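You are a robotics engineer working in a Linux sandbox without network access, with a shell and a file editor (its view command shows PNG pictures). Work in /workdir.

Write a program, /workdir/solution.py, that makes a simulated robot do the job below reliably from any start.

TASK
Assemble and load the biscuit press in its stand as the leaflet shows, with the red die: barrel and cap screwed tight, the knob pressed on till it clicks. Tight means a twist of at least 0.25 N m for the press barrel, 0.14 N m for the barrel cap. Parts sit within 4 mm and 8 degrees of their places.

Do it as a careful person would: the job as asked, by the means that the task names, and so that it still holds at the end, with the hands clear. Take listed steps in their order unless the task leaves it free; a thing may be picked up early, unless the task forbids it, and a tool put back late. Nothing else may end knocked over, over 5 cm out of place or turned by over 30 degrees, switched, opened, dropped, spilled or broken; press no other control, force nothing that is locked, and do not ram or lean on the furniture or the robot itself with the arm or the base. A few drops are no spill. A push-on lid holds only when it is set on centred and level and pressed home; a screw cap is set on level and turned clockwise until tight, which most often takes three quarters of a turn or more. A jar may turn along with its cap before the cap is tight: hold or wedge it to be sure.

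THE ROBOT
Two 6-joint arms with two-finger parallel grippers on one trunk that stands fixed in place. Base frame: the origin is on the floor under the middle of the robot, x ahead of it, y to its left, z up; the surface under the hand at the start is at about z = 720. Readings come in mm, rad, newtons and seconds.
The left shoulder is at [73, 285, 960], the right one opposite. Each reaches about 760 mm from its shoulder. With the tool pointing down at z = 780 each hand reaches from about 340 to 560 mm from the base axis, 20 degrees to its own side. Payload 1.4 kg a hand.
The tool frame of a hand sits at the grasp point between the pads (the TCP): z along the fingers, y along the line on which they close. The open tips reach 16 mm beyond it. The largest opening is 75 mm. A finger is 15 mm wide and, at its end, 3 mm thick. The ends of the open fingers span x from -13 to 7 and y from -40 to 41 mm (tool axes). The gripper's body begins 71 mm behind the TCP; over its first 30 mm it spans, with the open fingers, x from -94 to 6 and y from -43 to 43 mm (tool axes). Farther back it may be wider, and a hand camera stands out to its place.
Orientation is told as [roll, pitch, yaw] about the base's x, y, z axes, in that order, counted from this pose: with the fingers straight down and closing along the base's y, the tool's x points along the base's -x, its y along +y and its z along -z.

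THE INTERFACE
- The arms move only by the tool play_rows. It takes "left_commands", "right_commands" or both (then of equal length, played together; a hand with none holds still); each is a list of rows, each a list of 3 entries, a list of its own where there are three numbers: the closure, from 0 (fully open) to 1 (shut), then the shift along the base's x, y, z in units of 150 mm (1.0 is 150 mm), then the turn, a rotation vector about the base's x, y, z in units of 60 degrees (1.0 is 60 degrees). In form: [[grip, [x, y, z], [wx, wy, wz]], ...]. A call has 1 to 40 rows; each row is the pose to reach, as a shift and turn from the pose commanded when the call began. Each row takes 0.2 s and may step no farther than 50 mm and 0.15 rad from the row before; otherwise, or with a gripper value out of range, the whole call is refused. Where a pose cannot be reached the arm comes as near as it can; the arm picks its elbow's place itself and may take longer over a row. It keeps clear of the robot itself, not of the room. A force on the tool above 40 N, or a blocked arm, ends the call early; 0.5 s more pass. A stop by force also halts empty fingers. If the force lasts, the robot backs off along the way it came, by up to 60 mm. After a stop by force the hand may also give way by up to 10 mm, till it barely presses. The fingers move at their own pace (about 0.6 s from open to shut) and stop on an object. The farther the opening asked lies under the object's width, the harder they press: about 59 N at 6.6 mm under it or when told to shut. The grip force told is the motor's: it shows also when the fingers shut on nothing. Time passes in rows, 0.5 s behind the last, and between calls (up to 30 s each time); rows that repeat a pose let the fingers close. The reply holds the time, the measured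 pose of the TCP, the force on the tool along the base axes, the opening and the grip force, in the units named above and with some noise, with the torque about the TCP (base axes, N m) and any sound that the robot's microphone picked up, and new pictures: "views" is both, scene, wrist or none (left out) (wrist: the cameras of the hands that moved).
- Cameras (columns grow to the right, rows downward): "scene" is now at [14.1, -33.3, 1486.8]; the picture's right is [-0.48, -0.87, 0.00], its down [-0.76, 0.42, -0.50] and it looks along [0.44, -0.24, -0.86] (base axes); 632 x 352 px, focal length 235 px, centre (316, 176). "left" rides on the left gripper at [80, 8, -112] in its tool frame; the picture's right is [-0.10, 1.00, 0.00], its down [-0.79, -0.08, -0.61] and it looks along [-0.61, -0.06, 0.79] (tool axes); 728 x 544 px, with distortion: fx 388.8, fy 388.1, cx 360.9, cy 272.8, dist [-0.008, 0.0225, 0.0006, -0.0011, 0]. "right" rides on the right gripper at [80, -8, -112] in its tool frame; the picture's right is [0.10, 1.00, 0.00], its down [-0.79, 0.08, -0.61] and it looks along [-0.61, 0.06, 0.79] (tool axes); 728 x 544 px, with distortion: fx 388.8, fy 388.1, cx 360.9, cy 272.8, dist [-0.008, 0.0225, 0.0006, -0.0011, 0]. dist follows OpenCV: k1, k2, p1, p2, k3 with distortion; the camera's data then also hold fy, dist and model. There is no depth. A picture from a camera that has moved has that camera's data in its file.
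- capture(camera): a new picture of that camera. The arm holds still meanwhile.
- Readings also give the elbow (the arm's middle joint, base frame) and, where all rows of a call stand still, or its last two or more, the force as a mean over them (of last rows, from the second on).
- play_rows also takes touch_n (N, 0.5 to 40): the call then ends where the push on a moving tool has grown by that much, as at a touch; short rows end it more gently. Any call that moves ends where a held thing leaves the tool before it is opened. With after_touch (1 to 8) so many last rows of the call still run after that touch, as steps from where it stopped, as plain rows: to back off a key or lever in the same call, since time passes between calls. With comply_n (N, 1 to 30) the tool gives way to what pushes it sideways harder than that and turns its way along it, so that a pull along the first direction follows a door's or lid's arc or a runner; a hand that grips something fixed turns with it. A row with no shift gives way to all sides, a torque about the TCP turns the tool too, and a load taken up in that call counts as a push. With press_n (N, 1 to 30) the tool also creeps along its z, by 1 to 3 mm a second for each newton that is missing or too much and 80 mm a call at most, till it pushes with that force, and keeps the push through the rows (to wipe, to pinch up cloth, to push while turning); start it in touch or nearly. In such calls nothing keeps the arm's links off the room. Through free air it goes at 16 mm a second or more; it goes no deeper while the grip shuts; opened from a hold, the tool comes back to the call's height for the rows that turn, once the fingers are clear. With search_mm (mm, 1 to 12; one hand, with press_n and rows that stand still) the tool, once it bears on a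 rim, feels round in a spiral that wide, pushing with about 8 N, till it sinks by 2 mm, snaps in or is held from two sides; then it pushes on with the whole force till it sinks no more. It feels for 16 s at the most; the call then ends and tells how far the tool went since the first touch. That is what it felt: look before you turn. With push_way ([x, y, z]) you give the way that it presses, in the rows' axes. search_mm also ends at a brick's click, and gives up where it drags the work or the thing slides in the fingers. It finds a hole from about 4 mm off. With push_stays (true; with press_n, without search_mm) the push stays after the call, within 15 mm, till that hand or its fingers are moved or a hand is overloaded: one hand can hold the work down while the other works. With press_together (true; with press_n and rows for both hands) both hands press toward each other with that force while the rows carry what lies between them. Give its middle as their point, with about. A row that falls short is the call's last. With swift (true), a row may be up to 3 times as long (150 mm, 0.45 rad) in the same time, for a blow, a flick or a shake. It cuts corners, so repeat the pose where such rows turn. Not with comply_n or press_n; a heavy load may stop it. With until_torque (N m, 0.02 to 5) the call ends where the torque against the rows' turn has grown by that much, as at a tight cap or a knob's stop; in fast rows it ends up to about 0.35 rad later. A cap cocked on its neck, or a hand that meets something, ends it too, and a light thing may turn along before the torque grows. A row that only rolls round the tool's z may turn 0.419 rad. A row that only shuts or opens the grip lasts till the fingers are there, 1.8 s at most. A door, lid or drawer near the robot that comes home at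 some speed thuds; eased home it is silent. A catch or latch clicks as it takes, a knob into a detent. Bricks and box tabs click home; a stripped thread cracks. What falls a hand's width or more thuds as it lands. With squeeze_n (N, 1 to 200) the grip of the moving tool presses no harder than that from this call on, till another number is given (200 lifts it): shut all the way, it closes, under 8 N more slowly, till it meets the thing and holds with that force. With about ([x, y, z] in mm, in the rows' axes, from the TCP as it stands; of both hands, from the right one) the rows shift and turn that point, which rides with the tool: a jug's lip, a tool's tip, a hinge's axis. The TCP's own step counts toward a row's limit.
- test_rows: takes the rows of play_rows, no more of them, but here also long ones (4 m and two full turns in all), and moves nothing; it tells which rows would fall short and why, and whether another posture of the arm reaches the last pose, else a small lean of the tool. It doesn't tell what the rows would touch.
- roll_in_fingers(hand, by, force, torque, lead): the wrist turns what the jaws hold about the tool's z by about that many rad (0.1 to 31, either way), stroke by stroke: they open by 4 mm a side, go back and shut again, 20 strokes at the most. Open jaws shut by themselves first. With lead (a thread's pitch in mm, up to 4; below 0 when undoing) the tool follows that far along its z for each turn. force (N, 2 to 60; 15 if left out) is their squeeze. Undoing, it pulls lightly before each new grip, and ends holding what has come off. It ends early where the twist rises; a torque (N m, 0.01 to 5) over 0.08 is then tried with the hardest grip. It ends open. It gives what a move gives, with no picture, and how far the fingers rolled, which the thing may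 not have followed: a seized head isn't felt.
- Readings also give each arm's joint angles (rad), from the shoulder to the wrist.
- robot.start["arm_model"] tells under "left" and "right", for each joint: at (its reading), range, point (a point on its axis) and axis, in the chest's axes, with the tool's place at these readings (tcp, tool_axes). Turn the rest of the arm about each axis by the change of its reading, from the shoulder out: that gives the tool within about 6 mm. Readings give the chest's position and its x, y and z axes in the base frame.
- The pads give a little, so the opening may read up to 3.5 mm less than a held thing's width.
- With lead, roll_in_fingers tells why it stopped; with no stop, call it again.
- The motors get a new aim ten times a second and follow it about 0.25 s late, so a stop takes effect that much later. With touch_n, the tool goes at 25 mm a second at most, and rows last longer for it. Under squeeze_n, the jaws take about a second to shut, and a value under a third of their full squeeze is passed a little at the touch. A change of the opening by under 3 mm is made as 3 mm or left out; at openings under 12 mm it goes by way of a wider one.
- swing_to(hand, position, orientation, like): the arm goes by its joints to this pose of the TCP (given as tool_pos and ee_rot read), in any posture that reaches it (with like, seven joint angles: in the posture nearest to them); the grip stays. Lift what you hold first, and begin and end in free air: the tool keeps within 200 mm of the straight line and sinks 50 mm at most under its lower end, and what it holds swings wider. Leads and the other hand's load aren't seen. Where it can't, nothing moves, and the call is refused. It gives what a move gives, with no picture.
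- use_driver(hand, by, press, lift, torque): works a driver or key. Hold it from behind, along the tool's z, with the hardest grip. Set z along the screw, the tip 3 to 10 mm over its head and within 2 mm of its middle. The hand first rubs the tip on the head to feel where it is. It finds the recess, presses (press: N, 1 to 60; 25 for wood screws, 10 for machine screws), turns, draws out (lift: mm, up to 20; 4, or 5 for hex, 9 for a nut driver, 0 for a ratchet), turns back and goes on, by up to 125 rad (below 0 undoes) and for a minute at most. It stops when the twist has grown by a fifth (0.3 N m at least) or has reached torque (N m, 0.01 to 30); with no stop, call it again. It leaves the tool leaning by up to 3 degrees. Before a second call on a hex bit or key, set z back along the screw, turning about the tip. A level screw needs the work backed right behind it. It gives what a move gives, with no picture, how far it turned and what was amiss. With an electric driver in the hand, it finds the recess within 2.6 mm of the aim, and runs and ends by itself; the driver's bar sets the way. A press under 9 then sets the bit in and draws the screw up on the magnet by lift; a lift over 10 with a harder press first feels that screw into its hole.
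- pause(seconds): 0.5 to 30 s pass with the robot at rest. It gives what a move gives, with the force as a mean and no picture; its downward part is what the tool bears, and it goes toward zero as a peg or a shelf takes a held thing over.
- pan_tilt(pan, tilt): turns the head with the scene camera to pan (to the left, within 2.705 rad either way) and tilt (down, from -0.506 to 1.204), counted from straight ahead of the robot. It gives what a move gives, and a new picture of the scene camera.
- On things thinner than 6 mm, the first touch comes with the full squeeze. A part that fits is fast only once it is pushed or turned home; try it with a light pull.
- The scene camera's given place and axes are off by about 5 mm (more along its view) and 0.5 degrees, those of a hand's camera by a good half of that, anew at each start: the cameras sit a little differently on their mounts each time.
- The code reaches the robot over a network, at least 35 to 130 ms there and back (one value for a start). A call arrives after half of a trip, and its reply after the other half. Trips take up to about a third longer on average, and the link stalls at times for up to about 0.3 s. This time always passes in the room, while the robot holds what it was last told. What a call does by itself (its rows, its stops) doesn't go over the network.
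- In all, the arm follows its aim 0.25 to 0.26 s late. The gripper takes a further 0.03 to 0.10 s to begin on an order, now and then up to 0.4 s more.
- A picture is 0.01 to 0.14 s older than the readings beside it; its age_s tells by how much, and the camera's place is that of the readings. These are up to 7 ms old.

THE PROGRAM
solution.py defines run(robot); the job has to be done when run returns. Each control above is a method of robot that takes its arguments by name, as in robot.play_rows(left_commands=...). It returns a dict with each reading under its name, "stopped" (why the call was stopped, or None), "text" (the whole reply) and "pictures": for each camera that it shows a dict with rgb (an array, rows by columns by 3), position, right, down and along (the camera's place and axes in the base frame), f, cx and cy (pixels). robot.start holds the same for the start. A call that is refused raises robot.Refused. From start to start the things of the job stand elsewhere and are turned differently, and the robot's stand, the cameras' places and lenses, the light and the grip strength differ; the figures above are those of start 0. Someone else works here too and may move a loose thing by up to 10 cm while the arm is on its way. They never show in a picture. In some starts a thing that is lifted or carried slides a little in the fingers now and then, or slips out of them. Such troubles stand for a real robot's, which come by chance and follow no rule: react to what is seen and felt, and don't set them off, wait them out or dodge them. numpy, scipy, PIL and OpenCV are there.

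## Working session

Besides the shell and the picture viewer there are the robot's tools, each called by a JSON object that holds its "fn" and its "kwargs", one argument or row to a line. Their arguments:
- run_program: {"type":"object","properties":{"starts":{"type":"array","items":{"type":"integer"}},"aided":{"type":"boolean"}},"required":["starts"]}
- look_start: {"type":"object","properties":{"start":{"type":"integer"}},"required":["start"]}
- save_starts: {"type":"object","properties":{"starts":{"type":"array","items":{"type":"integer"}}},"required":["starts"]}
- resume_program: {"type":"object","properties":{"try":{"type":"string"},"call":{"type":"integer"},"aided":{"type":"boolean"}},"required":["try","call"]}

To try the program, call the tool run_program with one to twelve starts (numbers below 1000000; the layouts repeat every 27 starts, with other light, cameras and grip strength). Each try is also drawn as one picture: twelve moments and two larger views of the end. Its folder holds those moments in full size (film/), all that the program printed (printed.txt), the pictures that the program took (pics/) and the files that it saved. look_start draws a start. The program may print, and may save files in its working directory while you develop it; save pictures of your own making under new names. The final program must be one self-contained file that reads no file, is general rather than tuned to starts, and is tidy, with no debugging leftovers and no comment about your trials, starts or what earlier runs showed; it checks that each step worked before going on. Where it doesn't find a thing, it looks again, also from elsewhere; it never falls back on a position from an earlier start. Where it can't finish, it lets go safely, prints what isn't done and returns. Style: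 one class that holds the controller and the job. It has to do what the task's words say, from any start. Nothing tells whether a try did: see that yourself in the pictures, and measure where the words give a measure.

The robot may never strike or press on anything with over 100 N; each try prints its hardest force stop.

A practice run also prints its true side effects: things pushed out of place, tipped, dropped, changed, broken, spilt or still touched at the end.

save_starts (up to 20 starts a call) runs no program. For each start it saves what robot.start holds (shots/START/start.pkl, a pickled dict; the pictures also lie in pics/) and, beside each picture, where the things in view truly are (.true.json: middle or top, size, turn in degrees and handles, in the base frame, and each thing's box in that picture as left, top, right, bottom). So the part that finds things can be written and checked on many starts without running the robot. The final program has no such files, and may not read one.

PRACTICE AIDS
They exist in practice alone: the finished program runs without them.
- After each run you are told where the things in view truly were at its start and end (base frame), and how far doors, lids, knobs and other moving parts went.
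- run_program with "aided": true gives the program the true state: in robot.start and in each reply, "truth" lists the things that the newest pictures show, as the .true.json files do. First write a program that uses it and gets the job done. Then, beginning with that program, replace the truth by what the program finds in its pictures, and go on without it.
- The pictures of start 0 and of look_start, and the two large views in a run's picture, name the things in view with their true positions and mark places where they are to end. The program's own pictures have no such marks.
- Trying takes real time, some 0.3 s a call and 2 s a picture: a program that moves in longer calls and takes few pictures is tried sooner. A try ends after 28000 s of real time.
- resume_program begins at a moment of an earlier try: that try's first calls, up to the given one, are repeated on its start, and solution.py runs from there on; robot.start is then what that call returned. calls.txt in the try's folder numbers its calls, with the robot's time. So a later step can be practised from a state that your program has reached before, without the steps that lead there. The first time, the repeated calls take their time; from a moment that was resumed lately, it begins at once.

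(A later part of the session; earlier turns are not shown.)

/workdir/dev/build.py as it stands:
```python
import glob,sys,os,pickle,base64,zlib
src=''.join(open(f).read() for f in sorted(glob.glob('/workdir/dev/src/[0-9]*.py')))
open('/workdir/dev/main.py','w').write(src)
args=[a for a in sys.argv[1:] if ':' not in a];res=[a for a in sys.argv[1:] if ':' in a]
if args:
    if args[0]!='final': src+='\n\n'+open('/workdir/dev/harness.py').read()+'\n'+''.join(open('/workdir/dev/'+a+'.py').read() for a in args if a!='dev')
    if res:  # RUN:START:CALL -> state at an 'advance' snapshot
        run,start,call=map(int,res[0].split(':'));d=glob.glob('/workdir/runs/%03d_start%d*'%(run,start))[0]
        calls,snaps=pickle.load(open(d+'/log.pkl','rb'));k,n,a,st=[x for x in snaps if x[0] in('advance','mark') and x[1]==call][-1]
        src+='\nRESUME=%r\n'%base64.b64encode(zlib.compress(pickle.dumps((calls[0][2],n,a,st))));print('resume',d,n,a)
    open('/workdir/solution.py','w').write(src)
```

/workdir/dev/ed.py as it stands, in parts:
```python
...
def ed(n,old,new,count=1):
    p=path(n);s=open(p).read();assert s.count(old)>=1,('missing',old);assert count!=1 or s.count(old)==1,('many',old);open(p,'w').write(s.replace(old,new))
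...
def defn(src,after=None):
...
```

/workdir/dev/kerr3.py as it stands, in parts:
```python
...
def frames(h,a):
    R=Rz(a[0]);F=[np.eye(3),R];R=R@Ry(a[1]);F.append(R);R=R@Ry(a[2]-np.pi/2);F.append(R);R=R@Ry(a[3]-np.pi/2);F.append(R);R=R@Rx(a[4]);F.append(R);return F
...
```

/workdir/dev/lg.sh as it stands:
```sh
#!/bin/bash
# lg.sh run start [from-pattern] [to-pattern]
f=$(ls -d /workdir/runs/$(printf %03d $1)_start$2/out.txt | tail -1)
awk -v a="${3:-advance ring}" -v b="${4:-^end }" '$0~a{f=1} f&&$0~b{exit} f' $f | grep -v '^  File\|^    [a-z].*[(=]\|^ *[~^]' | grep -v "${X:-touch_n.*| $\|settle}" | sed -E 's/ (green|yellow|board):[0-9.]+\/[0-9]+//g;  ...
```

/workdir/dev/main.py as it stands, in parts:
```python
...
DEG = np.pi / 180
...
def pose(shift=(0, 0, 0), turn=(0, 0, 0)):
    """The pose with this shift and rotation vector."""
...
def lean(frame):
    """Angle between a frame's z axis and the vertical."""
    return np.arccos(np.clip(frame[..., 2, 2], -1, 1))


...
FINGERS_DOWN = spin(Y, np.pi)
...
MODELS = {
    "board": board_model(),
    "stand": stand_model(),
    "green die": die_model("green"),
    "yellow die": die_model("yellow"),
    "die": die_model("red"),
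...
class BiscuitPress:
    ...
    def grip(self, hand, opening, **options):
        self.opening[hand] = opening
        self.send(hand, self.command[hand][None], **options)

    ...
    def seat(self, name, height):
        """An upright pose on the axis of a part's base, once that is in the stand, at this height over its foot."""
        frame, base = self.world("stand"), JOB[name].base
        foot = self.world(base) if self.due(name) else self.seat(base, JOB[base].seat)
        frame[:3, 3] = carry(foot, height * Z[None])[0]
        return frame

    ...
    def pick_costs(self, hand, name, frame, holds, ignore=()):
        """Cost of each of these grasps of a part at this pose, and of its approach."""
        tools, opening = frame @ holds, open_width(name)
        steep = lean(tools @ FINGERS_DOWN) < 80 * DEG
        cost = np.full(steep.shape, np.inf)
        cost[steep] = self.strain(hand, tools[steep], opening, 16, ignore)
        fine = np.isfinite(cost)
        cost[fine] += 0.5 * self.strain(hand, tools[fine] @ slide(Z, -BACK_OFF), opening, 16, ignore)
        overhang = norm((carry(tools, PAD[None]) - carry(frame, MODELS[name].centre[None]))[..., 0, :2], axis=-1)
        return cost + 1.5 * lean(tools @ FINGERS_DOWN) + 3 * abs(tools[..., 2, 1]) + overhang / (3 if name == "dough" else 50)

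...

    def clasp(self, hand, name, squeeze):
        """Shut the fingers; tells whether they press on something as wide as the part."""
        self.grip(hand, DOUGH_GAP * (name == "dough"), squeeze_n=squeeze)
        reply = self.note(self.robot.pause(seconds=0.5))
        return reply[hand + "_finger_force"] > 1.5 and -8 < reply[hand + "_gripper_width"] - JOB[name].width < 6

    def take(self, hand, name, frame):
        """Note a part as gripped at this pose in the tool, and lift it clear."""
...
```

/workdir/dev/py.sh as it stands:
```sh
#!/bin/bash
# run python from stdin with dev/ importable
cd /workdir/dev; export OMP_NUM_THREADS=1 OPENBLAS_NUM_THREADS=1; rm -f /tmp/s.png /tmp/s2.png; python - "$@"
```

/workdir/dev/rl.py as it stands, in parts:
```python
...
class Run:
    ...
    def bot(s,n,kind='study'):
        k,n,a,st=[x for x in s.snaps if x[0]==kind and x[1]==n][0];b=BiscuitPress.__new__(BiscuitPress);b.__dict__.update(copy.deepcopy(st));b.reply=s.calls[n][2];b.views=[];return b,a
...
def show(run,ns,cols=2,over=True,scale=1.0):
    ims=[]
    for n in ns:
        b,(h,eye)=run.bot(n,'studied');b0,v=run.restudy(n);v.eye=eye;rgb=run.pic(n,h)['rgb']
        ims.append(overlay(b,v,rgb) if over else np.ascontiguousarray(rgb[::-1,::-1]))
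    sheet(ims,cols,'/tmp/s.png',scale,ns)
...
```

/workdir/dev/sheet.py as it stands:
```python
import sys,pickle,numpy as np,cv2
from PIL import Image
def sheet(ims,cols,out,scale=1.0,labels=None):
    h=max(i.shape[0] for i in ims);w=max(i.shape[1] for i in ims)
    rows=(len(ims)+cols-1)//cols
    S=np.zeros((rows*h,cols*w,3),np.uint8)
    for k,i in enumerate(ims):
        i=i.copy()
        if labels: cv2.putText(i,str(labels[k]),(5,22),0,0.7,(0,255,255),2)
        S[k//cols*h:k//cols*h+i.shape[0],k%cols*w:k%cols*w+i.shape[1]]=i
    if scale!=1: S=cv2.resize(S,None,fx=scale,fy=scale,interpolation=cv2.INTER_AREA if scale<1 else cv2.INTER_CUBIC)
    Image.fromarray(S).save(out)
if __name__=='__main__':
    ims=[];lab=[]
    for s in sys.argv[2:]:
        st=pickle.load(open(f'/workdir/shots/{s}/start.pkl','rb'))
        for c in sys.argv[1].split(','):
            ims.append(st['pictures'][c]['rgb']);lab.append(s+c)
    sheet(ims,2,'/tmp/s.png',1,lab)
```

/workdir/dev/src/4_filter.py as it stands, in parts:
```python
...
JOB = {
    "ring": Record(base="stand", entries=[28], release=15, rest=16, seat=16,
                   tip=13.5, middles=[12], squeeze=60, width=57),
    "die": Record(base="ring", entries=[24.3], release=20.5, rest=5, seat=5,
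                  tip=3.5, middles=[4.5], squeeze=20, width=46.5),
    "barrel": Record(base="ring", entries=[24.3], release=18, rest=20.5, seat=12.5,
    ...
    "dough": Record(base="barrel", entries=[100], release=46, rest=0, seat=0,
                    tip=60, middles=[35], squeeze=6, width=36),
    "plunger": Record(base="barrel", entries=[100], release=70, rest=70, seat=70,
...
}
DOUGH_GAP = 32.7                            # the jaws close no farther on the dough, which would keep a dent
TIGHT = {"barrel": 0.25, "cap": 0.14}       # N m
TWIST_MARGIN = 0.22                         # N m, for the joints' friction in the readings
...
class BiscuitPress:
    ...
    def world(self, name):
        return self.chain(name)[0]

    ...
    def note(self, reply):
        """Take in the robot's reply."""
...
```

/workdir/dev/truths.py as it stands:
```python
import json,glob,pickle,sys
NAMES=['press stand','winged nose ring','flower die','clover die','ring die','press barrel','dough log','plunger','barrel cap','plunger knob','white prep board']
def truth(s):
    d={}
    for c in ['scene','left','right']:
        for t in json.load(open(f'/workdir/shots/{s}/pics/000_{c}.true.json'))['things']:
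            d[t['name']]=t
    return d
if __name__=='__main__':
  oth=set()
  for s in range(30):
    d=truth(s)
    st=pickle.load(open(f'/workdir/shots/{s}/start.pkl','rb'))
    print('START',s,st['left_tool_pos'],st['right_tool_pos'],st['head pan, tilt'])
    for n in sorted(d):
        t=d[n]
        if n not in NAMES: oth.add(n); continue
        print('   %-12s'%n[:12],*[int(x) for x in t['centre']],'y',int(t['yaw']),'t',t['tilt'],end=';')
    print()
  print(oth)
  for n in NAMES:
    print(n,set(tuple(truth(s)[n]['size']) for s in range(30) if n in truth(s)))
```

{"fn": "run_program", "kwargs": {
  "starts": [25,52,11,12,14,16,17,20],
  "aided": true
}}

```text
start 25: the program ran to its end; ended at 3289 s after 1513 calls; force stops 0; side effects: press dough broken; picture: runs/029_start25/film.png
truly, at the start (base frame, mm): press stand middle [566.0, -344.0, 744.0], turned 170.0 degrees; winged nose ring middle [355.0, 21.0, 740.0], turned -88.0 degrees; flower die middle [427.0, 218.0, 734.0], turned -65.0 degrees; dough log middle [368.0, -309.0, 765.0], turned 64.0 degrees; plunger middle [373.0, -224.0, 763.0], turned 92.0 degrees; press barrel middle [550.0, 59.0, 757.0], turned -67.0 degrees; barrel cap middle [601.0, -145.0, 739.0], turned 107.0 degrees; plunger knob middle [391.0, -144.0, 744.0], turned 30.0 degrees; white prep board middle [505.0, -100.0, 725.0], turned -90.0 degrees; clover die middle [510.0, 165.0, 734.0], turned -90.0 degrees; ring die middle [590.0, 140.0, 734.0], turned -90.0 degrees
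truly, at the end (base frame, mm): press stand middle [598.0, -198.0, 744.0], turned 174.0 degrees; winged nose ring middle [598.0, -198.0, 758.0], turned 174.0 degrees; plunger middle [598.0, -198.0, 869.0], turned 78.0 degrees; press barrel middle [598.0, -198.0, 809.0], turned 5.0 degrees; barrel cap middle [598.0, -198.0, 857.0], turned -57.0 degrees; plunger knob middle [442.0, -85.0, 744.0], turned -7.0 degrees; clover die middle [500.0, 304.0, 734.0], turned -85.0 degrees; sugared doughnut middle [528.0, -669.0, 888.0]; ring die middle [582.0, 286.0, 734.0], turned -85.0 degrees
truly, parts that move: pasta roller crank turns from 0 (shut) to 360 (open) degrees: -0 at the start, -0 to -0 on the way, -0 at the end; cooking apple basket slides from 0 (shut) to 250 (open) mm: 0 at the start, 0 to 0 on the way, 0 at the end; pasta roller front roll turns from 0 (shut) to 360 (open) degrees: 0 at the start, 0 to 0 on the way, 0 at the end; pasta roller back roll turns from 0 (shut) to 360 (open) degrees: -0 at the start, -0 to -0 on the way, -0 at the end
Not done: fitting the knob (it failed at every attempt).

start 52: the program ran to its end; ended at 2906 s after 1312 calls; force stops 0; side effects: press dough broken; picture: runs/029_start52/film.png
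truly, at the start (base frame, mm): press stand middle [566.0, -344.0, 744.0], turned 170.0 degrees; winged nose ring middle [355.0, 21.0, 740.0], turned -88.0 degrees; flower die middle [427.0, 218.0, 734.0], turned -65.0 degrees; dough log middle [368.0, -309.0, 765.0], turned 64.0 degrees; plunger middle [373.0, -224.0, 763.0], turned 92.0 degrees; press barrel middle [550.0, 59.0, 757.0], turned -67.0 degrees; barrel cap middle [601.0, -145.0, 739.0], turned 107.0 degrees; plunger knob middle [391.0, -144.0, 744.0], turned 30.0 degrees; white prep board middle [505.0, -100.0, 725.0], turned -90.0 degrees; clover die middle [510.0, 165.0, 734.0], turned -90.0 degrees; ring die middle [590.0, 140.0, 734.0], turned -90.0 degrees
truly, at the end (base frame, mm): press stand middle [593.0, -297.0, 744.0], turned 171.0 degrees; winged nose ring middle [565.0, -381.0, 760.0], turned 131.0 degrees; plunger middle [468.0, -448.0, 745.0], turned -97.0 degrees; press barrel middle [523.0, -410.0, 754.0], turned -51.0 degrees; barrel cap middle [484.0, -437.0, 749.0], turned 123.0 degrees; plunger knob middle [438.0, -467.0, 739.0], turned -58.0 degrees; clover die middle [520.0, 228.0, 734.0], turned -88.0 degrees
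truly, parts that move: pasta roller crank turns from 0 (shut) to 360 (open) degrees: -0 at the start, -0 to -0 on the way, -0 at the end; cooking apple basket slides from 0 (shut) to 250 (open) mm: 0 at the start, 0 to 0 on the way, 0 at the end; pasta roller front roll turns from 0 (shut) to 360 (open) degrees: 0 at the start, 0 to 0 on the way, 0 at the end; pasta roller back roll turns from 0 (shut) to 360 (open) degrees: -0 at the start, -0 to -0 on the way, -0 at the end
Not done: putting the stand back (it failed at every attempt).

start 11: the program ran to its end; ended at 662 s after 327 calls; force stops 0; side effects: press barrel is still touched; picture: runs/029_start11/film.png
truly, at the start (base frame, mm): press stand middle [434.0, -26.0, 744.0], turned -161.0 degrees; winged nose ring middle [318.0, 323.0, 742.0], turned 132.0 degrees; flower die middle [279.0, 29.0, 734.0], turned 56.0 degrees; dough log middle [500.0, -364.0, 765.0], turned -54.0 degrees; plunger middle [484.0, -289.0, 763.0], turned -20.0 degrees; press barrel middle [386.0, 134.0, 757.0], turned 134.0 degrees; barrel cap middle [474.0, -198.0, 739.0], turned 142.0 degrees; plunger knob middle [288.0, -158.0, 744.0], turned 78.0 degrees; clover die middle [425.0, 256.0, 734.0], turned -94.0 degrees; ring die middle [503.0, 225.0, 734.0], turned -94.0 degrees; sugared doughnut middle [378.0, -569.0, 888.0]; white prep board middle [401.0, -8.0, 725.0], turned -94.0 degrees; sugared doughnut middle [470.0, -571.0, 888.0]; pasta roller crank middle [703.0, -245.0, 928.0], turned to -0.0 degrees (shut 0.0, open 360.0); doughnut tray middle [425.0, -630.0, 878.0], turned -90.0 degrees; cooking apple middle [321.0, -524.0, 666.0], turned -8.0 degrees
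truly, at the end (base frame, mm): press stand middle [434.0, -26.0, 744.0], turned -161.0 degrees; winged nose ring middle [434.0, -26.0, 758.0], turned -161.0 degrees; flower die middle [435.0, -27.0, 754.0], turned 47.0 degrees; dough log middle [500.0, -365.0, 765.0], turned -54.0 degrees; plunger middle [485.0, -289.0, 763.0], turned -20.0 degrees; press barrel middle [437.0, -32.0, 850.0], turned 63.0 degrees; barrel cap middle [474.0, -198.0, 739.0], turned 142.0 degrees; plunger knob middle [288.0, -158.0, 744.0], turned 78.0 degrees; white prep board middle [401.0, -8.0, 725.0], turned -94.0 degrees; sugared doughnut middle [378.0, -569.0, 888.0]; ring die middle [503.0, 225.0, 734.0], turned -94.0 degrees; sugared doughnut middle [470.0, -571.0, 888.0]; doughnut tray middle [425.0, -630.0, 878.0], turned -90.0 degrees; biscuit press leaflet middle [729.0, 103.0, 1006.0], turned -92.0 degrees; sugared doughnut middle [380.0, -688.0, 888.0]; pasta roller crank middle [703.0, -245.0, 928.0], turned to -0.0 degrees (shut 0.0, open 360.0)
truly, parts that move: pasta roller crank turns from 0 (shut) to 360 (open) degrees: -0 at the start, -0 to -0 on the way, -0 at the end
Not done: fitting the barrel, dough, plunger, cap, knob (there is no room to put the barrel down).
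The hands could not be taken clear (there is no room to put the barrel down).

start 12: the program ran to its end; ended at 1150 s after 528 calls; force stops 0; side effects: press dough broken; picture: runs/029_start12/film.png
truly, at the start (base frame, mm): press stand middle [383.0, -109.0, 744.0], turned -89.0 degrees; winged nose ring middle [266.0, 12.0, 742.0], turned 5.0 degrees; flower die middle [362.0, 80.0, 734.0], turned -53.0 degrees; dough log middle [510.0, -156.0, 765.0], turned -78.0 degrees; plunger middle [325.0, -340.0, 763.0], turned -13.0 degrees; press barrel middle [524.0, -35.0, 757.0], turned 115.0 degrees; barrel cap middle [553.0, -269.0, 737.0], turned 163.0 degrees; plunger knob middle [266.0, -132.0, 744.0], turned -14.0 degrees; white prep board middle [403.0, -109.0, 725.0], turned -89.0 degrees; clover die middle [406.0, 156.0, 734.0], turned -89.0 degrees; ring die middle [486.0, 132.0, 734.0], turned -89.0 degrees
truly, at the end (base frame, mm): press stand middle [383.0, -109.0, 744.0], turned -90.0 degrees; winged nose ring middle [384.0, -109.0, 758.0], turned 90.0 degrees; plunger middle [383.0, -108.0, 862.0], turned 95.0 degrees; press barrel middle [384.0, -109.0, 809.0], turned -132.0 degrees; barrel cap middle [384.0, -109.0, 857.0], turned 10.0 degrees; plunger knob middle [383.0, -108.0, 898.0], turned -48.0 degrees; sugared doughnut middle [428.0, -669.0, 888.0]; clover die middle [406.0, 156.0, 734.0], turned -89.0 degrees; sugared doughnut middle [520.0, -671.0, 888.0]; white prep board middle [403.0, -109.0, 725.0], turned -89.0 degrees; ring die middle [486.0, 132.0, 734.0], turned -89.0 degrees; doughnut tray middle [475.0, -730.0, 878.0], turned -90.0 degrees; cooking apple middle [371.0, -624.0, 666.0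], turned -8.0 degrees
truly, parts that move: pasta roller crank turns from 0 (shut) to 360 (open) degrees: -0 at the start, -0 to -0 on the way, -0 at the end; cooking apple basket slides from 0 (shut) to 250 (open) mm: 0 at the start, 0 to 0 on the way, 0 at the end; pasta roller front roll turns from 0 (shut) to 360 (open) degrees: 0 at the start, 0 to 0 on the way, 0 at the end

start 14: the program ran to its end; ended at 1069 s after 501 calls; force stops 0; side effects: none; picture: runs/029_start14/film.png
truly, at the start (base frame, mm): press stand middle [445.0, 169.0, 744.0], turned -13.0 degrees; winged nose ring middle [622.0, 108.0, 742.0], turned -8.0 degrees; flower die middle [514.0, 288.0, 734.0], turned -132.0 degrees; dough log middle [477.0, -185.0, 765.0], turned -35.0 degrees; plunger middle [444.0, -257.0, 763.0], turned 163.0 degrees; press barrel middle [601.0, -9.0, 757.0], turned 52.0 degrees; barrel cap middle [613.0, -217.0, 739.0], turned -56.0 degrees; plunger knob middle [383.0, -127.0, 744.0], turned 20.0 degrees; white prep board middle [503.0, 94.0, 725.0], turned -94.0 degrees; clover die middle [528.0, 358.0, 734.0], turned -94.0 degrees; ring die middle [606.0, 327.0, 734.0], turned -94.0 degrees
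truly, at the end (base frame, mm): press stand middle [445.0, 169.0, 744.0], turned -14.0 degrees; winged nose ring middle [445.0, 169.0, 758.0], turned -14.0 degrees; plunger middle [445.0, 169.0, 862.0], turned -122.0 degrees; press barrel middle [445.0, 169.0, 809.0], turned 150.0 degrees; barrel cap middle [445.0, 169.0, 857.0], turned -148.0 degrees; plunger knob middle [445.0, 169.0, 898.0], turned 56.0 degrees; sugared doughnut middle [528.0, -469.0, 888.0]; doughnut tray middle [575.0, -530.0, 878.0], turned -90.0 degrees; clover die middle [528.0, 358.0, 734.0], turned -94.0 degrees; sugared doughnut middle [620.0, -471.0, 888.0]; cooking apple middle [471.0, -424.0, 666.0], turned -8.0 degrees; sugared doughnut middle [621.0, -588.0, 888.0]; cooking apple middle [479.0, -517.0, 666.0], turned -29.0 degrees; ring die middle [606.0, 327.0, 734.0], turned -94.0 degrees; white prep board middle [503.0, 94.0, 725.0], turned -94.0 degrees
truly, parts that move: pasta roller crank turns from 0 (shut) to 360 (open) degrees: -0 at the start, -0 to -0 on the way, -0 at the end; cooking apple basket slides from 0 (shut) to 250 (open) mm: 0 at the start, 0 to 0 on the way, 0 at the end

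start 16: the program ran to its end; ended at 2119 s after 1016 calls; force stops 0; side effects: press dough broken; picture: runs/029_start16/film.png
truly, at the start (base frame, mm): press stand middle [564.0, -151.0, 744.0], turned 136.0 degrees; winged nose ring middle [442.0, 33.0, 742.0], turned 4.0 degrees; flower die middle [364.0, -44.0, 734.0], turned -99.0 degrees; dough log middle [515.0, -432.0, 765.0], turned 8.0 degrees; plunger middle [386.0, -184.0, 763.0], turned -64.0 degrees; press barrel middle [561.0, 18.0, 757.0], turned -69.0 degrees; barrel cap middle [595.0, -307.0, 737.0], turned -47.0 degrees; plunger knob middle [386.0, -388.0, 744.0], turned 38.0 degrees; white prep board middle [454.0, -96.0, 725.0], turned -92.0 degrees; clover die middle [470.0, 168.0, 734.0], turned -92.0 degrees; ring die middle [549.0, 140.0, 734.0], turned -92.0 degrees; pasta roller crank middle [803.0, -345.0, 928.0], turned to -0.0 degrees (shut 0.0, open 360.0); cooking apple middle [421.0, -624.0, 666.0], turned -8.0 degrees
truly, at the end (base frame, mm): press stand middle [564.0, -151.0, 744.0], turned 136.0 degrees; winged nose ring middle [564.0, -151.0, 758.0], turned -45.0 degrees; dough log middle [499.0, -444.0, 765.0], turned 9.0 degrees; plunger middle [386.0, -184.0, 763.0], turned -64.0 degrees; press barrel middle [564.0, -151.0, 809.0], turned -172.0 degrees; barrel cap middle [596.0, -307.0, 737.0], turned -46.0 degrees; plunger knob middle [386.0, -388.0, 744.0], turned 38.0 degrees; sugared doughnut middle [478.0, -669.0, 888.0]; clover die middle [470.0, 168.0, 734.0], turned -92.0 degrees; white prep board middle [454.0, -96.0, 725.0], turned -92.0 degrees; sugared doughnut middle [570.0, -671.0, 888.0]; cooking apple middle [421.0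, -624.0, 666.0], turned -8.0 degrees
truly, parts that move: pasta roller crank turns from 0 (shut) to 360 (open) degrees: -0 at the start, -0 to -0 on the way, -0 at the end; cooking apple basket slides from 0 (shut) to 250 (open) mm: 0 at the start, 0 to 0 on the way, 0 at the end
Not done: fitting the dough, plunger, cap, knob (it failed at every attempt).

start 17: the program ran to its end; ended at 1719 s after 780 calls; force stops 0; side effects: none; picture: runs/029_start17/film.png
truly, at the start (base frame, mm): press stand middle [502.0, 87.0, 744.0], turned -72.0 degrees; winged nose ring middle [367.0, 84.0, 742.0], turned 6.0 degrees; flower die middle [371.0, 255.0, 734.0], turned -93.0 degrees; dough log middle [693.0, 56.0, 740.0], turned -91.0 degrees; plunger middle [503.0, -277.0, 763.0], turned 12.0 degrees; press barrel middle [474.0, 318.0, 757.0], turned -1.0 degrees; barrel cap middle [382.0, -93.0, 739.0], turned 96.0 degrees; plunger knob middle [620.0, -112.0, 744.0], turned 38.0 degrees; clover die middle [505.0, 248.0, 734.0], turned -89.0 degrees; white prep board middle [504.0, -17.0, 725.0], turned -89.0 degrees; ring die middle [585.0, 225.0, 734.0], turned -89.0 degrees
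truly, at the end (base frame, mm): press stand middle [503.0, 87.0, 744.0], turned -72.0 degrees; winged nose ring middle [502.0, 87.0, 758.0], turned 108.0 degrees; plunger middle [502.0, 87.0, 862.0], turned 48.0 degrees; press barrel middle [502.0, 87.0, 809.0], turned 8.0 degrees; barrel cap middle [502.0, 87.0, 857.0], turned -106.0 degrees; plunger knob middle [502.0, 87.0, 898.0], turned 119.0 degrees; sugared doughnut middle [528.0, -569.0, 888.0]; clover die middle [507.0, 242.0, 734.0], turned -92.0 degrees; sugared doughnut middle [620.0, -571.0, 888.0]; doughnut tray middle [575.0, -630.0, 878.0], turned -90.0 degrees; cooking apple middle [471.0, -524.0, 666.0], turned -8.0 degrees; ring die middle [585.0, 224.0, 734.0], turned -89.0 degrees
truly, parts that move: pasta roller crank turns from 0 (shut) to 360 (open) degrees: -0 at the start, -0 to -0 on the way, -0 at the end; cooking apple basket slides from 0 (shut) to 250 (open) mm: 0 at the start, 0 to 0 on the way, 0 at the end

start 20: the program ran to its end; ended at 1158 s after 532 calls; force stops 0; side effects: none; picture: runs/029_start20/film.png
truly, at the start (base frame, mm): press stand middle [554.0, -127.0, 744.0], turned 71.0 degrees; winged nose ring middle [414.0, -7.0, 742.0], turned 112.0 degrees; flower die middle [384.0, 217.0, 733.0], turned 38.0 degrees; dough log middle [601.0, -256.0, 765.0], turned -116.0 degrees; plunger middle [421.0, -191.0, 763.0], turned -107.0 degrees; press barrel middle [631.0, 33.0, 757.0], turned -109.0 degrees; barrel cap middle [525.0, -268.0, 739.0], turned 161.0 degrees; plunger knob middle [514.0, -364.0, 744.0], turned 36.0 degrees; clover die middle [533.0, 159.0, 734.0], turned -91.0 degrees; ring die middle [613.0, 133.0,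 734.0], turned -91.0 degrees; white prep board middle [526.0, -106.0, 725.0], turned -91.0 degrees
truly, at the end (base frame, mm): press stand middle [555.0, -127.0, 744.0], turned 70.0 degrees; winged nose ring middle [555.0, -126.0, 758.0], turned 70.0 degrees; plunger middle [555.0, -126.0, 862.0], turned -121.0 degrees; press barrel middle [555.0, -126.0, 809.0], turned 152.0 degrees; barrel cap middle [555.0, -126.0, 857.0], turned 28.0 degrees; plunger knob middle [555.0, -126.0, 898.0], turned 62.0 degrees; sugared doughnut middle [528.0, -669.0, 888.0]; clover die middle [533.0, 159.0, 734.0], turned -91.0 degrees
truly, parts that move: pasta roller crank turns from 0 (shut) to 360 (open) degrees: -0 at the start, -0 to -0 on the way, -0 at the end; cooking apple basket slides from 0 (shut) to 250 (open) mm: 0 at the start, 0 to 0 on the way, 0 at the end
```

```bash
cd /workdir/dev; ./py.sh <<'E'
from rl import *
import glob
for d in sorted(glob.glob('../runs/029_start*')):
    try: r=Run(d)
    except Exception as e: print(d,e);continue
    c=0
    for i,(n,a,rep) in enumerate(r.calls):
        if a.get('squeeze_n')==6:
            c+=1
            if c>4: continue
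            h=next(k[:-9] for k in a if k.endswith('_commands'))
            s=[]
            for j in range(i,min(i+12,len(r.calls))):
                x=r.calls[j][2]
                if h+'_gripper_width' in x: s.append('%.1f/%.1f%s'%(x[h+'_gripper_width'],x[h+'_finger_force'],'!' if x.get('stopped') else ''))
                if x.get(h+'_gripper_width',0)>45: break
            print(d[8:],i,h[0],' '.join(s))
    print('  n',c)
E
```

```text
  n 0
029_start12 217 r 33.4/13.0 31.9/6.2 31.9/6.0! 31.9/5.6 56.8/0.0
029_start12 235 r 34.0/2.7 32.5/0.5 32.7/0.6! 32.5/0.5 57.6/0.0
029_start12 249 r 32.7/10.0 31.4/4.7 31.4/3.9! 31.4/3.8 56.2/0.3
029_start12 283 r 31.9/7.7 32.9/0.0 32.9/0.2! 32.9/1.1 57.8/0.1
  n 6
029_start14 222 l 35.3/2.8 33.2/4.7 33.2/4.8 33.2/5.0 33.2/4.7 33.2/5.0 33.2/5.0 33.2/4.4 33.2/4.3 33.2/4.9 33.2/4.5 33.2/4.5
  n 1
029_start16 519 r 34.1/3.7 33.0/0.0 33.0/0.0! 33.0/0.1 57.9/0.1
029_start16 533 r 33.9/2.1 34.1/1.0 33.0/3.4! 33.0/3.0 57.9/0.0
029_start16 547 r 34.3/3.3 33.0/0.2 33.0/0.0! 33.2/0.3 58.3/0.0
029_start16 584 r 33.2/0.1 33.2/0.1 33.2/0.1 61.2/0.0
  n 15
029_start17 218 l 32.9/0.1 32.9/0.1 32.9/0.1 61.0/0.0
029_start17 239 l 35.3/2.8 32.2/5.9 32.2/5.5! 32.2/6.2 57.2/0.1
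029_start17 258 l 35.8/2.4 32.8/5.7 32.8/5.9! 32.8/5.5 57.8/0.0
029_start17 279 l 33.7/7.2 33.1/3.6 33.1/3.9 33.1/4.2 33.1/4.1 33.1/4.3 33.1/4.1 33.1/3.4 33.1/4.0 33.1/4.0 33.1/4.1 33.1/3.5
  n 6
029_start20 259 r 34.5/5.8 32.7/2.4 33.6/4.2 33.6/4.0 33.6/3.6 33.6/4.7 33.6/4.5 33.6/4.2 33.6/4.4 33.6/4.3 33.6/4.1 33.6/4.4
  n 1
029_start25 225 r 33.5/9.4 31.9/7.1 31.9/6.4! 31.9/7.3 56.9/0.1
029_start25 243 r 32.1/4.2! 32.8/0.3 57.8/0.1
029_start25 275 r 31.5/4.6! 31.5/4.8 56.5/0.1
029_start25 307 r 32.8/1.7 32.9/1.8 32.9/1.4 32.9/1.5 32.9/1.4! 32.9/1.2 57.9/0.0
  n 14
029_start52 356 r 32.7/0.0! 32.7/0.7 57.8/0.1
029_start52 369 r 34.3/3.1 33.2/4.6 33.2/4.3 33.2/3.7 33.2/4.2 33.2/4.1 33.2/4.2 33.2/4.9 33.2/4.8 33.2/4.5 33.2/4.4 33.2/4.5
  n 2
```

```bash
cd /workdir/dev; W=190 ./lg.sh 29 11 "advance barrel" | head -64
```

```text
#200 t412 advance barrel
#200 t412 plan barrel -> R{hand=left cost=3.61 spots=()} 0.2s
#200 t412 pick barrel R{hand=left cost=3.61 spots=()}
   #203 look left stand:0.82/2 knob:0.96/2 !barrel:0.20/20
#203 t421 advance barrel
#203 t421 locate barrel
   #206 look left stand:0.83/3 die:0.82/0 cap:0.99/0 ring:0.52/1
   #208 look left stand:0.84/4 die:0.91/0 cap:1.00/0 ring:0.45/0
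#208 t431 find barrel 2 views 0.55 -> True 2.8s
#208 t431 plan barrel -> R{hand=left cost=3.92 spots=()} 0.2s
#208 t431 pick barrel R{hand=left cost=3.92 spots=()}
   #210 look left stand:0.72/3 barrel:0.87/1
   #212 look left stand:0.87/0 barrel:0.82/3
   #214 look left stand:0.89/1 barrel:0.76/1 ring:0.92/0
   #216 left 1 {'squeeze_n': 60} F [-0.1, -0.4, 0.8] M [-0.02, 0.02, 0.02] w 53.4 52.3 | 
   #219 look left stand:0.91/4 barrel:0.81/0
#219 t452 advance barrel
#219 t452 insert left barrel
   #221 look left dough:0.81/2 cap:0.62/17 barrel:0.83/3 ring:0.62/0 plunger:0.70/2
   #224 look left stand:0.58/6 dough:0.81/18 cap:0.61/3 barrel:0.83/3 ring:0.47/3 plunger:0.72/0
   #231 look left stand:0.70/6 dough:0.78/13 cap:0.56/1 barrel:0.75/3 ring:0.50/4 plunger:0.73/1
   #238 look left stand:0.66/6 dough:0.81/6 cap:0.66/1 barrel:0.81/2 ring:0.64/4 plunger:0.69/0
   #245 look left stand:0.64/1 dough:0.76/6 cap:0.63/1 barrel:0.82/0 ring:0.68/5 plunger:0.78/1
   #252 look left stand:0.66/4 dough:0.78/6 cap:0.61/0 barrel:0.87/0 ring:0.72/1 plunger:0.76/1
   #259 look left stand:0.58/0 dough:0.85/2 cap:0.68/1 barrel:0.84/1 ring:0.75/9 plunger:0.71/1
   #266 look left stand:0.64/3 dough:0.74/2 cap:0.71/1 barrel:0.79/2 ring:0.69/1 plunger:0.73/0
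   #270 look left stand:0.48/0 dough:0.76/1 cap:0.75/1 barrel:0.81/2 ring:0.64/2 plunger:0.72/0
   #277 look left stand:0.68/1 dough:0.74/2 cap:0.62/1 barrel:0.83/0 ring:0.67/1 plunger:0.71/0
   #284 look left stand:0.66/1 dough:0.75/2 cap:0.75/1 barrel:0.81/1 ring:0.72/4 plunger:0.72/0
   #291 look left stand:0.65/0 dough:0.76/1 cap:0.66/1 barrel:0.86/0 ring:0.68/2 plunger:0.73/0
   #298 look left stand:0.63/2 dough:0.82/3 cap:0.61/0 barrel:0.81/0 ring:0.65/4 plunger:0.82/0
   #305 look left stand:0.62/1 dough:0.79/6 cap:0.64/0 barrel:0.71/1 ring:0.64/1 plunger:0.73/0
   #312 look left stand:0.52/0 dough:0.77/0 cap:0.75/1 barrel:0.78/1 ring:0.68/1 plunger:0.72/0
   #319 look left stand:0.61/0 dough:0.79/1 cap:0.71/1 barrel:0.84/1 ring:0.68/2 plunger:0.73/0
   #326 look left stand:0.59/1 dough:0.77/3 cap:0.66/0 barrel:0.64/7 ring:0.59/1 plunger:0.73/0
#326 t660 enter left barrel 2.09 24.30 -> False 251.3s
#327 t662 set_down left barrel
#327 t662 withdraw
#327 t662 set_down left barrel
```

```bash
cd /workdir/dev; ./py.sh <<'E'
from rl import *
import glob
for d in sorted(glob.glob('../runs/0[12][0-9]_start*')):
    if int(d[8:11])<16 or int(d[8:11])>28: continue
    try: r=Run(d)
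    except Exception as e: continue
    for i,(n,a,rep) in enumerate(r.calls):
        if a.get('squeeze_n',99)<8:
            h=next(k[:-9] for k in a if k.endswith('_commands'))
            W=[]
            for j in range(i+1,len(r.calls)):
                x=r.calls[j][2]
                if h+'_gripper_width' not in x: continue
                if not 25<x[h+'_gripper_width']<45: break
                W.append((x[h+'_gripper_width'],x[h+'_finger_force']))
            W=np.array(W)
            if len(W)>2: print(d[8:],a['squeeze_n'],'n%d w %.1f-%.1f F %.1f/%.1f/%.1f'%(len(W),W[:,0].max(),W[:,0].min(),W[:,1].min(),np.median(W[:,1]),W[:,1].max()),end=' | ')
print()
r=Run(29,11)
for i in range(224,327):
    n,a,x=r.calls[i]
    T={t['name']:t for t in x.get('truth',[])}
    if a.get('views'):
        for j in (i-3,i-2,i):
            x=r.calls[j][2];T={t['name']:t for t in x.get('truth',[])}
            print(j,T['press barrel']['centre'],T['press barrel']['tilt'],x['left_wrist_force'],end=' ')
        print(T.get('winged nose ring',{}).get('centre'))
E
```

```text
017_start26 3 n14 w 35.4-35.4 F 1.8/2.3/2.8 | 017_start3 3 n14 w 33.8-33.8 F 3.1/3.3/3.8 | 017_start6 3 n9 w 33.8-33.8 F 2.9/3.5/4.3 | 017_start6 3 n14 w 33.8-33.8 F 3.0/3.3/3.7 | 020_start13 3 n13 w 31.7-31.7 F 5.4/5.8/6.5 | 020_start26 3 n14 w 33.9-33.9 F 3.1/3.8/4.4 | 020_start3 3 n13 w 35.4-35.4 F 1.9/2.3/2.7 | 020_start8 3 n13 w 35.3-35.3 F 1.8/2.3/2.9 | 024_start0 3 n14 w 33.1-33.1 F 4.1/4.6/5.1 | 024_start15 3 n14 w 33.8-33.8 F 3.2/3.6/4.4 | 024_start22 3 n14 w 33.3-33.3 F 3.8/4.3/4.7 | 024_start6 3 n18 w 33.8-33.8 F 2.9/3.5/3.9 | 025_start10 3 n10 w 33.3-33.3 F 3.9/4.2/4.7 | 025_start10 3 n13 w 33.3-33.3 F 3.5/3.9/4.7 | 025_start15 3 n12 w 35.2-35.2 F 2.0/2.5/3.1 | 025_start17 3 n8 w 34.0-33.8 F 3.3/3.7/4.2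 | 025_start17 3 n9 w 32.6-32.6 F 4.7/4.9/5.3 | 025_start17 3 n13 w 33.8-33.8 F 2.7/3.4/3.9 | 025_start19 3 n10 w 32.4-32.4 F 6.1/6.4/7.0 | 025_start19 3 n14 w 34.2-34.2 F 2.6/3.3/4.2 | 025_start6 3 n13 w 32.3-31.9 F 5.5/5.7/6.4 | 028_start1 3 n13 w 32.4-32.2 F 4.9/5.5/5.8 | 028_start18 3 n14 w 35.1-35.1 F 1.9/2.4/3.1 | 028_start2 3 n14 w 33.9-33.9 F 3.4/3.8/4.3 | 028_start21 3 n15 w 34.0-33.8 F 3.0/3.7/4.0 | 028_start25 3 n15 w 33.4-33.4 F 3.9/4.4/5.1 | 028_start4 3 n10 w 33.4-33.4 F 4.1/4.6/4.8 | 028_start4 3 n9 w 34.0-29.5 F 2.4/6.2/6.3 | 028_start4 3 n13 w 33.7-33.7 F 2.5/2.9/3.5 | 028_start7 3 n15 w 33.3-33.3 F 4.0/4.3/5.1 | 028_start9 3 n12 w 33.1-33.1 F 4.3/4.4/5.3 | 
221 [436.0, -30.0, 840.0] 3 [0.3, -0.7, 0.2] 222 [435.0, -29.0, 820.0] 0 [-0.8, 0.1, 0.4] 224 [435.0, -31.0, 820.0] 1 [-0.3, 0.2, -1.2] [434.0, -26.0, 758.0]
228 [436.0, -32.0, 823.0] 2 [-1.0, 1.6, 0.2] 229 [439.0, -35.0, 820.0] 3 [-0.9, 0.8, 0.4] 231 [437.0, -33.0, 821.0] 1 [0.1, -1.3, -2.6] [434.0, -26.0, 758.0]
235 [438.0, -32.0, 822.0] 2 [-0.2, 0.4, -1.4] 236 [438.0, -32.0, 820.0] 3 [0.8, 0.7, -0.2] 238 [438.0, -32.0, 824.0] 2 [0.4, 0.2, -1.5] [434.0, -26.0, 758.0]
242 [435.0, -33.0, 821.0] 1 [0.8, -0.5, -1.6] 243 [437.0, -34.0, 820.0] 2 [-0.4, 0.2, 0.7] 245 [436.0, -33.0, 823.0] 2 [-0.2, -0.2, -3.9] [434.0, -26.0, 758.0]
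249 [438.0, -32.0, 823.0] 1 [1.2, -0.5, -0.2] 250 [438.0, -32.0, 820.0] 2 [-0.8, 0.1, 0.4] 252 [437.0, -31.0, 820.0] 1 [0.5, -0.2, -2.8] [434.0, -26.0, 758.0]
256 [434.0, -33.0, 824.0] 1 [0.7, -0.7, -2.3] 257 [434.0, -33.0, 820.0] 2 [1.5, -1.5, -0.6] 259 [434.0, -32.0, 822.0] 1 [-0.1, -0.1, -1.6] [434.0, -26.0, 758.0]
263 [437.0, -28.0, 822.0] 1 [-0.1, 0.5, -1.2] 264 [438.0, -29.0, 820.0] 2 [-0.5, 1.8, 0.6] 266 [438.0, -30.0, 823.0] 1 [-0.5, -0.4, -1.9] [434.0, -26.0, 758.0]
267 [435.0, -34.0, 824.0] 1 [-0.6, -0.3, -1.1] 268 [435.0, -34.0, 820.0] 0 [-0.3, 0.6, 0.6] 270 [436.0, -32.0, 822.0] 1 [0.4, -0.5, -2.1] [434.0, -26.0, 758.0]
274 [436.0, -29.0, 822.0] 1 [0.1, 0.3, -1.1] 275 [436.0, -30.0, 820.0] 2 [-0.4, 0.2, 1.0] 277 [438.0, -32.0, 822.0] 1 [-0.1, 0.6, -2.1] [434.0, -26.0, 758.0]
281 [433.0, -34.0, 822.0] 1 [0.7, 0.5, -1.6] 282 [434.0, -34.0, 821.0] 2 [-1.1, -0.3, 0.3] 284 [435.0, -32.0, 824.0] 1 [0.1, -0.7, -2.3] [434.0, -26.0, 758.0]
288 [441.0, -31.0, 824.0] 1 [0.0, -0.3, -0.6] 289 [438.0, -31.0, 820.0] 2 [0.4, 1.6, 2.0] 291 [434.0, -33.0, 823.0] 1 [0.2, -0.1, -2.4] [434.0, -26.0, 758.0]
295 [437.0, -31.0, 825.0] 1 [-0.6, 0.4, 0.0] 296 [437.0, -31.0, 820.0] 2 [-0.6, 0.7, 0.0] 298 [437.0, -32.0, 820.0] 1 [0.4, 0.2, -2.1] [434.0, -26.0, 758.0]
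302 [434.0, -32.0, 824.0] 1 [-0.9, -0.3, 0.3] 303 [434.0, -32.0, 820.0] 2 [-0.1, -0.1, 0.9] 305 [436.0, -31.0, 821.0] 1 [0.4, 0.4, -2.4] [434.0, -26.0, 758.0]
309 [434.0, -31.0, 822.0] 1 [-1.2, 1.8, -0.5] 310 [435.0, -31.0, 820.0] 0 [-0.2, 0.2, 0.2] 312 [438.0, -31.0, 825.0] 1 [-0.7, -0.1, -1.4] [434.0, -26.0, 758.0]
316 [435.0, -31.0, 821.0] 0 [0.7, 0.3, -1.4] 317 [437.0, -34.0, 820.0] 2 [-0.6, 0.3, -0.7] 319 [437.0, -31.0, 823.0] 0 [1.0, -0.8, -2.1] [434.0, -26.0, 758.0]
323 [438.0, -33.0, 823.0] 1 [-0.6, -0.2, -0.7] 324 [438.0, -33.0, 820.0] 2 [0.0, 0.2, 0.9] 326 [435.0, -31.0, 821.0] 1 [-0.4, 0.4, -2.7] [434.0, -26.0, 758.0]
```

```bash
cd /workdir/dev; ./py.sh <<'E'
from ed import *
defn('''
    def clasp(self, hand, name, squeeze):
        """Shut the fingers; tells whether they have met something as wide as the part."""
        self.grip(hand, 0, squeeze_n=squeeze)
        width = self.note(self.robot.pause(seconds=0.5))[hand + "_gripper_width"]
        return JOB[name].width - 8 < width < JOB[name].width + 6
''')
ed(4,'squeeze=6, width=36','squeeze=3, width=36')
ed(4,'DOUGH_GAP = 32.7                            # the jaws close no farther on the dough, which would keep a dent\n','')
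ed(7,'+ overhang / (3 if name == "dough" else 50)','+ overhang / JOB[name].squeeze')
E
python build.py
./py.sh <<'E'
from rl import *
r=Run(29,11)
for n in (214,219,221,224,231,259,326):
    b,_=r.bot(n,'studied');T={t['name']:t for t in r.calls[n][2]['truth']}
    c=lambda k:(b.world(k)@pose(MODELS[k].centre))[:3,3]
    print(n,'barrel',(c('barrel')-T['press barrel']['centre']).round(1),'lean %.1f'%(lean(b.world('barrel'))/DEG),T['press barrel']['tilt'],'ring',(c('ring')-(434,-26,758)).round(1),'inhand',b.frames['barrel'][:3,3].round(1),b.frames['barrel'][:3,2].round(3),'cam',b.frames['left','camera'][:3,3].round(1),'tool',b.world('left')[:3,2].round(2),b.world('left')[:3,0].round(2))
show(r,[219,221,224,259],2)
E
```

```text
214 barrel [-0.1 -0.7  0.2] lean 89.5 90 ring [-0.3 -1.1 -0.3] inhand [-200.   -38.8   26.8] [0.7 0.8 0. ] cam [  83.     5.8 -111.6] tool [-0.2  0.2 -1. ] [-0.7  0.7  0.2]
219 barrel [ 0.4 -0.7  0.3] lean 89.6 90 ring [-0.2 -1.3 -0.3] inhand [52.7  0.3 25.8] [-1.  -0.  -0.3] cam [  83.     5.8 -111.6] tool [-0.2  0.2 -1. ] [-0.7  0.7  0.2]
221 barrel [-4.1  4.7  2.1] lean 4.7 3 ring [-0.7 -1.3 -0.3] inhand [52.7  0.3 24.4] [-1.  -0.  -0.2] cam [  83.     5.8 -111.6] tool [ 0.7 -0.6 -0.3] [-0.2  0.2 -0.9]
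224 barrel [-4.2  6.3 -0.3] lean 1.7 1 ring [-1.1 -0.9 -0.2] inhand [54.1  0.1 22.5] [-1.   0.  -0.2] cam [  83.     5.8 -111.6] tool [ 0.7 -0.6 -0.2] [-0.2  0.1 -1. ]
231 barrel [-4.9  6.4 -1.2] lean 0.9 1 ring [-1.3 -0.7 -0.2] inhand [55.5 -0.3 21.2] [-1.   0.  -0.2] cam [  83.     5.8 -111.6] tool [ 0.7 -0.6 -0.2] [-0.2  0.1 -1. ]
259 barrel [-3.8  5.7  0.3] lean 0.5 1 ring [-1.5 -0.2 -0.1] inhand [53.4 -0.2 23.1] [-1.   0.  -0.2] cam [  83.     5.7 -111.6] tool [ 0.7 -0.6 -0.2] [-0.2  0.1 -1. ]
326 barrel [-5.7  7.1 -1.4] lean 1.5 1 ring [-1.6  0.1 -0. ] inhand [55.6 -0.8 20.7] [-1.   0.  -0.2] cam [  83.     5.7 -111.6] tool [ 0.7 -0.6 -0.2] [-0.2  0.2 -1. ]
```

View /tmp/s.png

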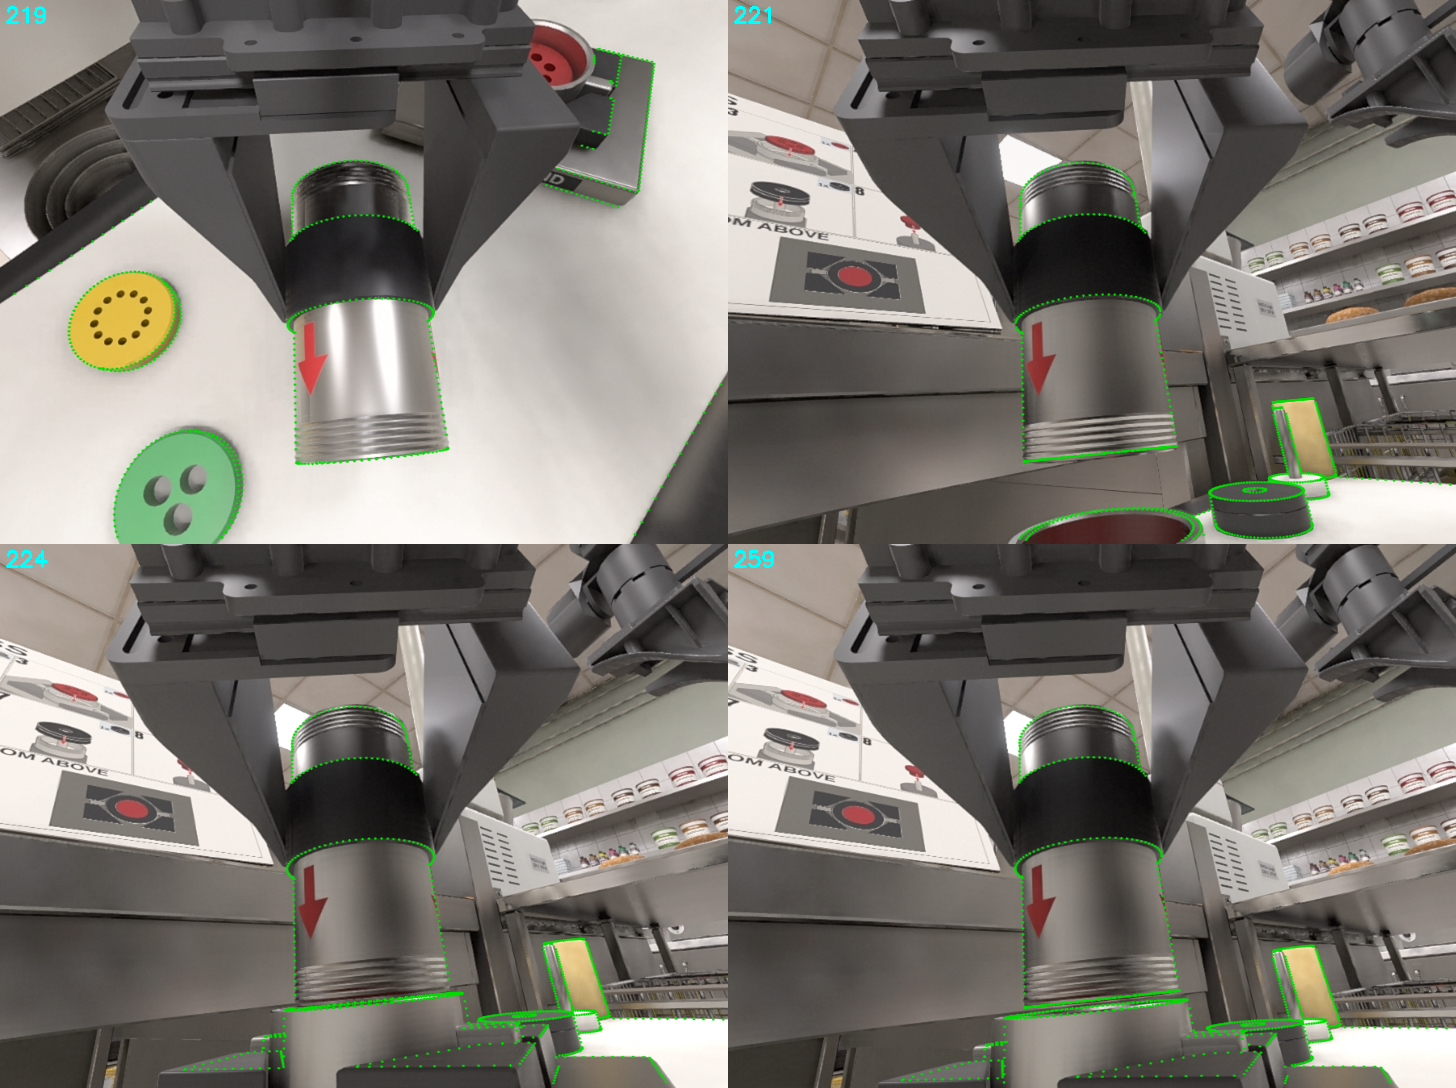

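```bash
cd /workdir/dev; ./py.sh <<'E'
from rl import *
import glob,re
rows=[]
for d in sorted(glob.glob('../runs/02[4-9]_start*')):
    try: r=Run(d)
    except Exception as e: continue
    L=open(d+'/out.txt').read().split('\n');looks=0;last=None
    for l in L:
        m=re.match(r' +#(\d+) look',l)
        if m: looks+=1;last=int(m[1])
        if re.match(r'#\d+ t\d+ insert',l): looks=-2
        m=re.match(r'#(\d+) t\d+ enter (\w+) (\w+) (\S+) (\S+) -> (\w+)',l)
        if m:
            h,name=m[2],m[3]
            try:
                st=[x for x in r.snaps if x[0]=='studied' and x[1]==last][-1][3]
                b,_=r.bot(last,'studied')
                cam=b.world((h,'camera'))[:3,3];e=b.seat(name,float(m[5]))[:3,3];v=cam-e
                el=np.degrees(np.arctan2(v[2],norm(v[:2])))
                rows.append((name,round(el),round(norm(v)),max(looks,0),m[6]=='True',d[8:].replace('_start',':'),round(lean(b.world(h)@FINGERS_DOWN)/DEG)))
            except Exception as ex: print(d,l,ex)
            looks=0
for name in JOB:
    print(name,' '.join('%d°:%d%s'%(x[1],x[3],'' if x[4] else 'F')+('[%s]'%x[5] if x[3]>5 else '') for x in sorted(rows) if x[0]==name))
E
```

```text
ring 18°:15F[025:5] 24°:1 24°:0 33°:15F[028:18] 34°:1 35°:2 36°:4 40°:15F[029:16] 41°:1 41°:4 42°:15F[029:16] 44°:0 46°:15F[029:11] 47°:2 47°:13[029:52] 48°:1 49°:1 49°:0 50°:1 50°:0 50°:2 51°:15F[028:9] 51°:15F[028:9] 53°:1 53°:1 53°:1 53°:2 53°:0 53°:0 54°:1 54°:0 54°:2 54°:4 55°:3 55°:2 55°:2 55°:0 59°:0
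die 17°:1 18°:7[028:25] 18°:11[029:52] 22°:1 23°:1 28°:0 28°:2 31°:0 33°:0 38°:10[028:21] 39°:0 39°:0 46°:0 47°:0 48°:0 48°:0 52°:0 52°:0 53°:0 53°:0 53°:0 53°:0 54°:0 54°:0 54°:0 54°:0 54°:0 73°:0 79°:0
barrel 1°:4 1°:15F[029:11] 2°:0 18°:0 19°:1 19°:0 19°:0 19°:0 22°:0 22°:0 32°:1 32°:0 37°:0 42°:3 43°:0 48°:0 50°:4 50°:0 61°:0 63°:0 63°:0 63°:0 86°:0 86°:0 87°:0 87°:1
dough 29°:0 32°:0 34°:1 35°:0 42°:0 45°:0 46°:0 46°:0 46°:0 47°:0 48°:0 49°:0 51°:0 53°:0 53°:0 56°:0 57°:0 58°:0 62°:0 62°:0 62°:0 64°:0 71°:0 84°:9[029:17]
plunger 7°:0 18°:0 24°:0 29°:0 30°:0 30°:0 31°:0 31°:0 33°:0 33°:0 43°:0 43°:0 47°:0 49°:0 54°:0 57°:0 60°:0 60°:0 60°:0 62°:0 80°:0 83°:0 83°:0
cap 9°:0 9°:0 16°:0 16°:0 17°:0 17°:0 17°:0 19°:0 23°:0 23°:0 24°:0 25°:0 25°:0 26°:1 26°:0 31°:0 32°:1 32°:0 32°:0 32°:0 33°:0 33°:0 34°:0 34°:0 36°:0 37°:0 38°:0 39°:0 39°:2 39°:0 39°:0 40°:0 40°:0 41°:0 41°:0 44°:0 45°:0 45°:0 53°:0 53°:0 57°:0 57°:0 81°:0 84°:1 87°:0 87°:0
knob 11°:11[028:21] 12°:3 13°:3 13°:3 17°:3 19°:6[029:17] 20°:3 20°:3 23°:3 24°:3 28°:5 28°:3 29°:3 30°:3 30°:3 36°:3 36°:3 41°:3 41°:3 42°:3 43°:3 48°:3 53°:3 53°:3 53°:3 53°:3
```

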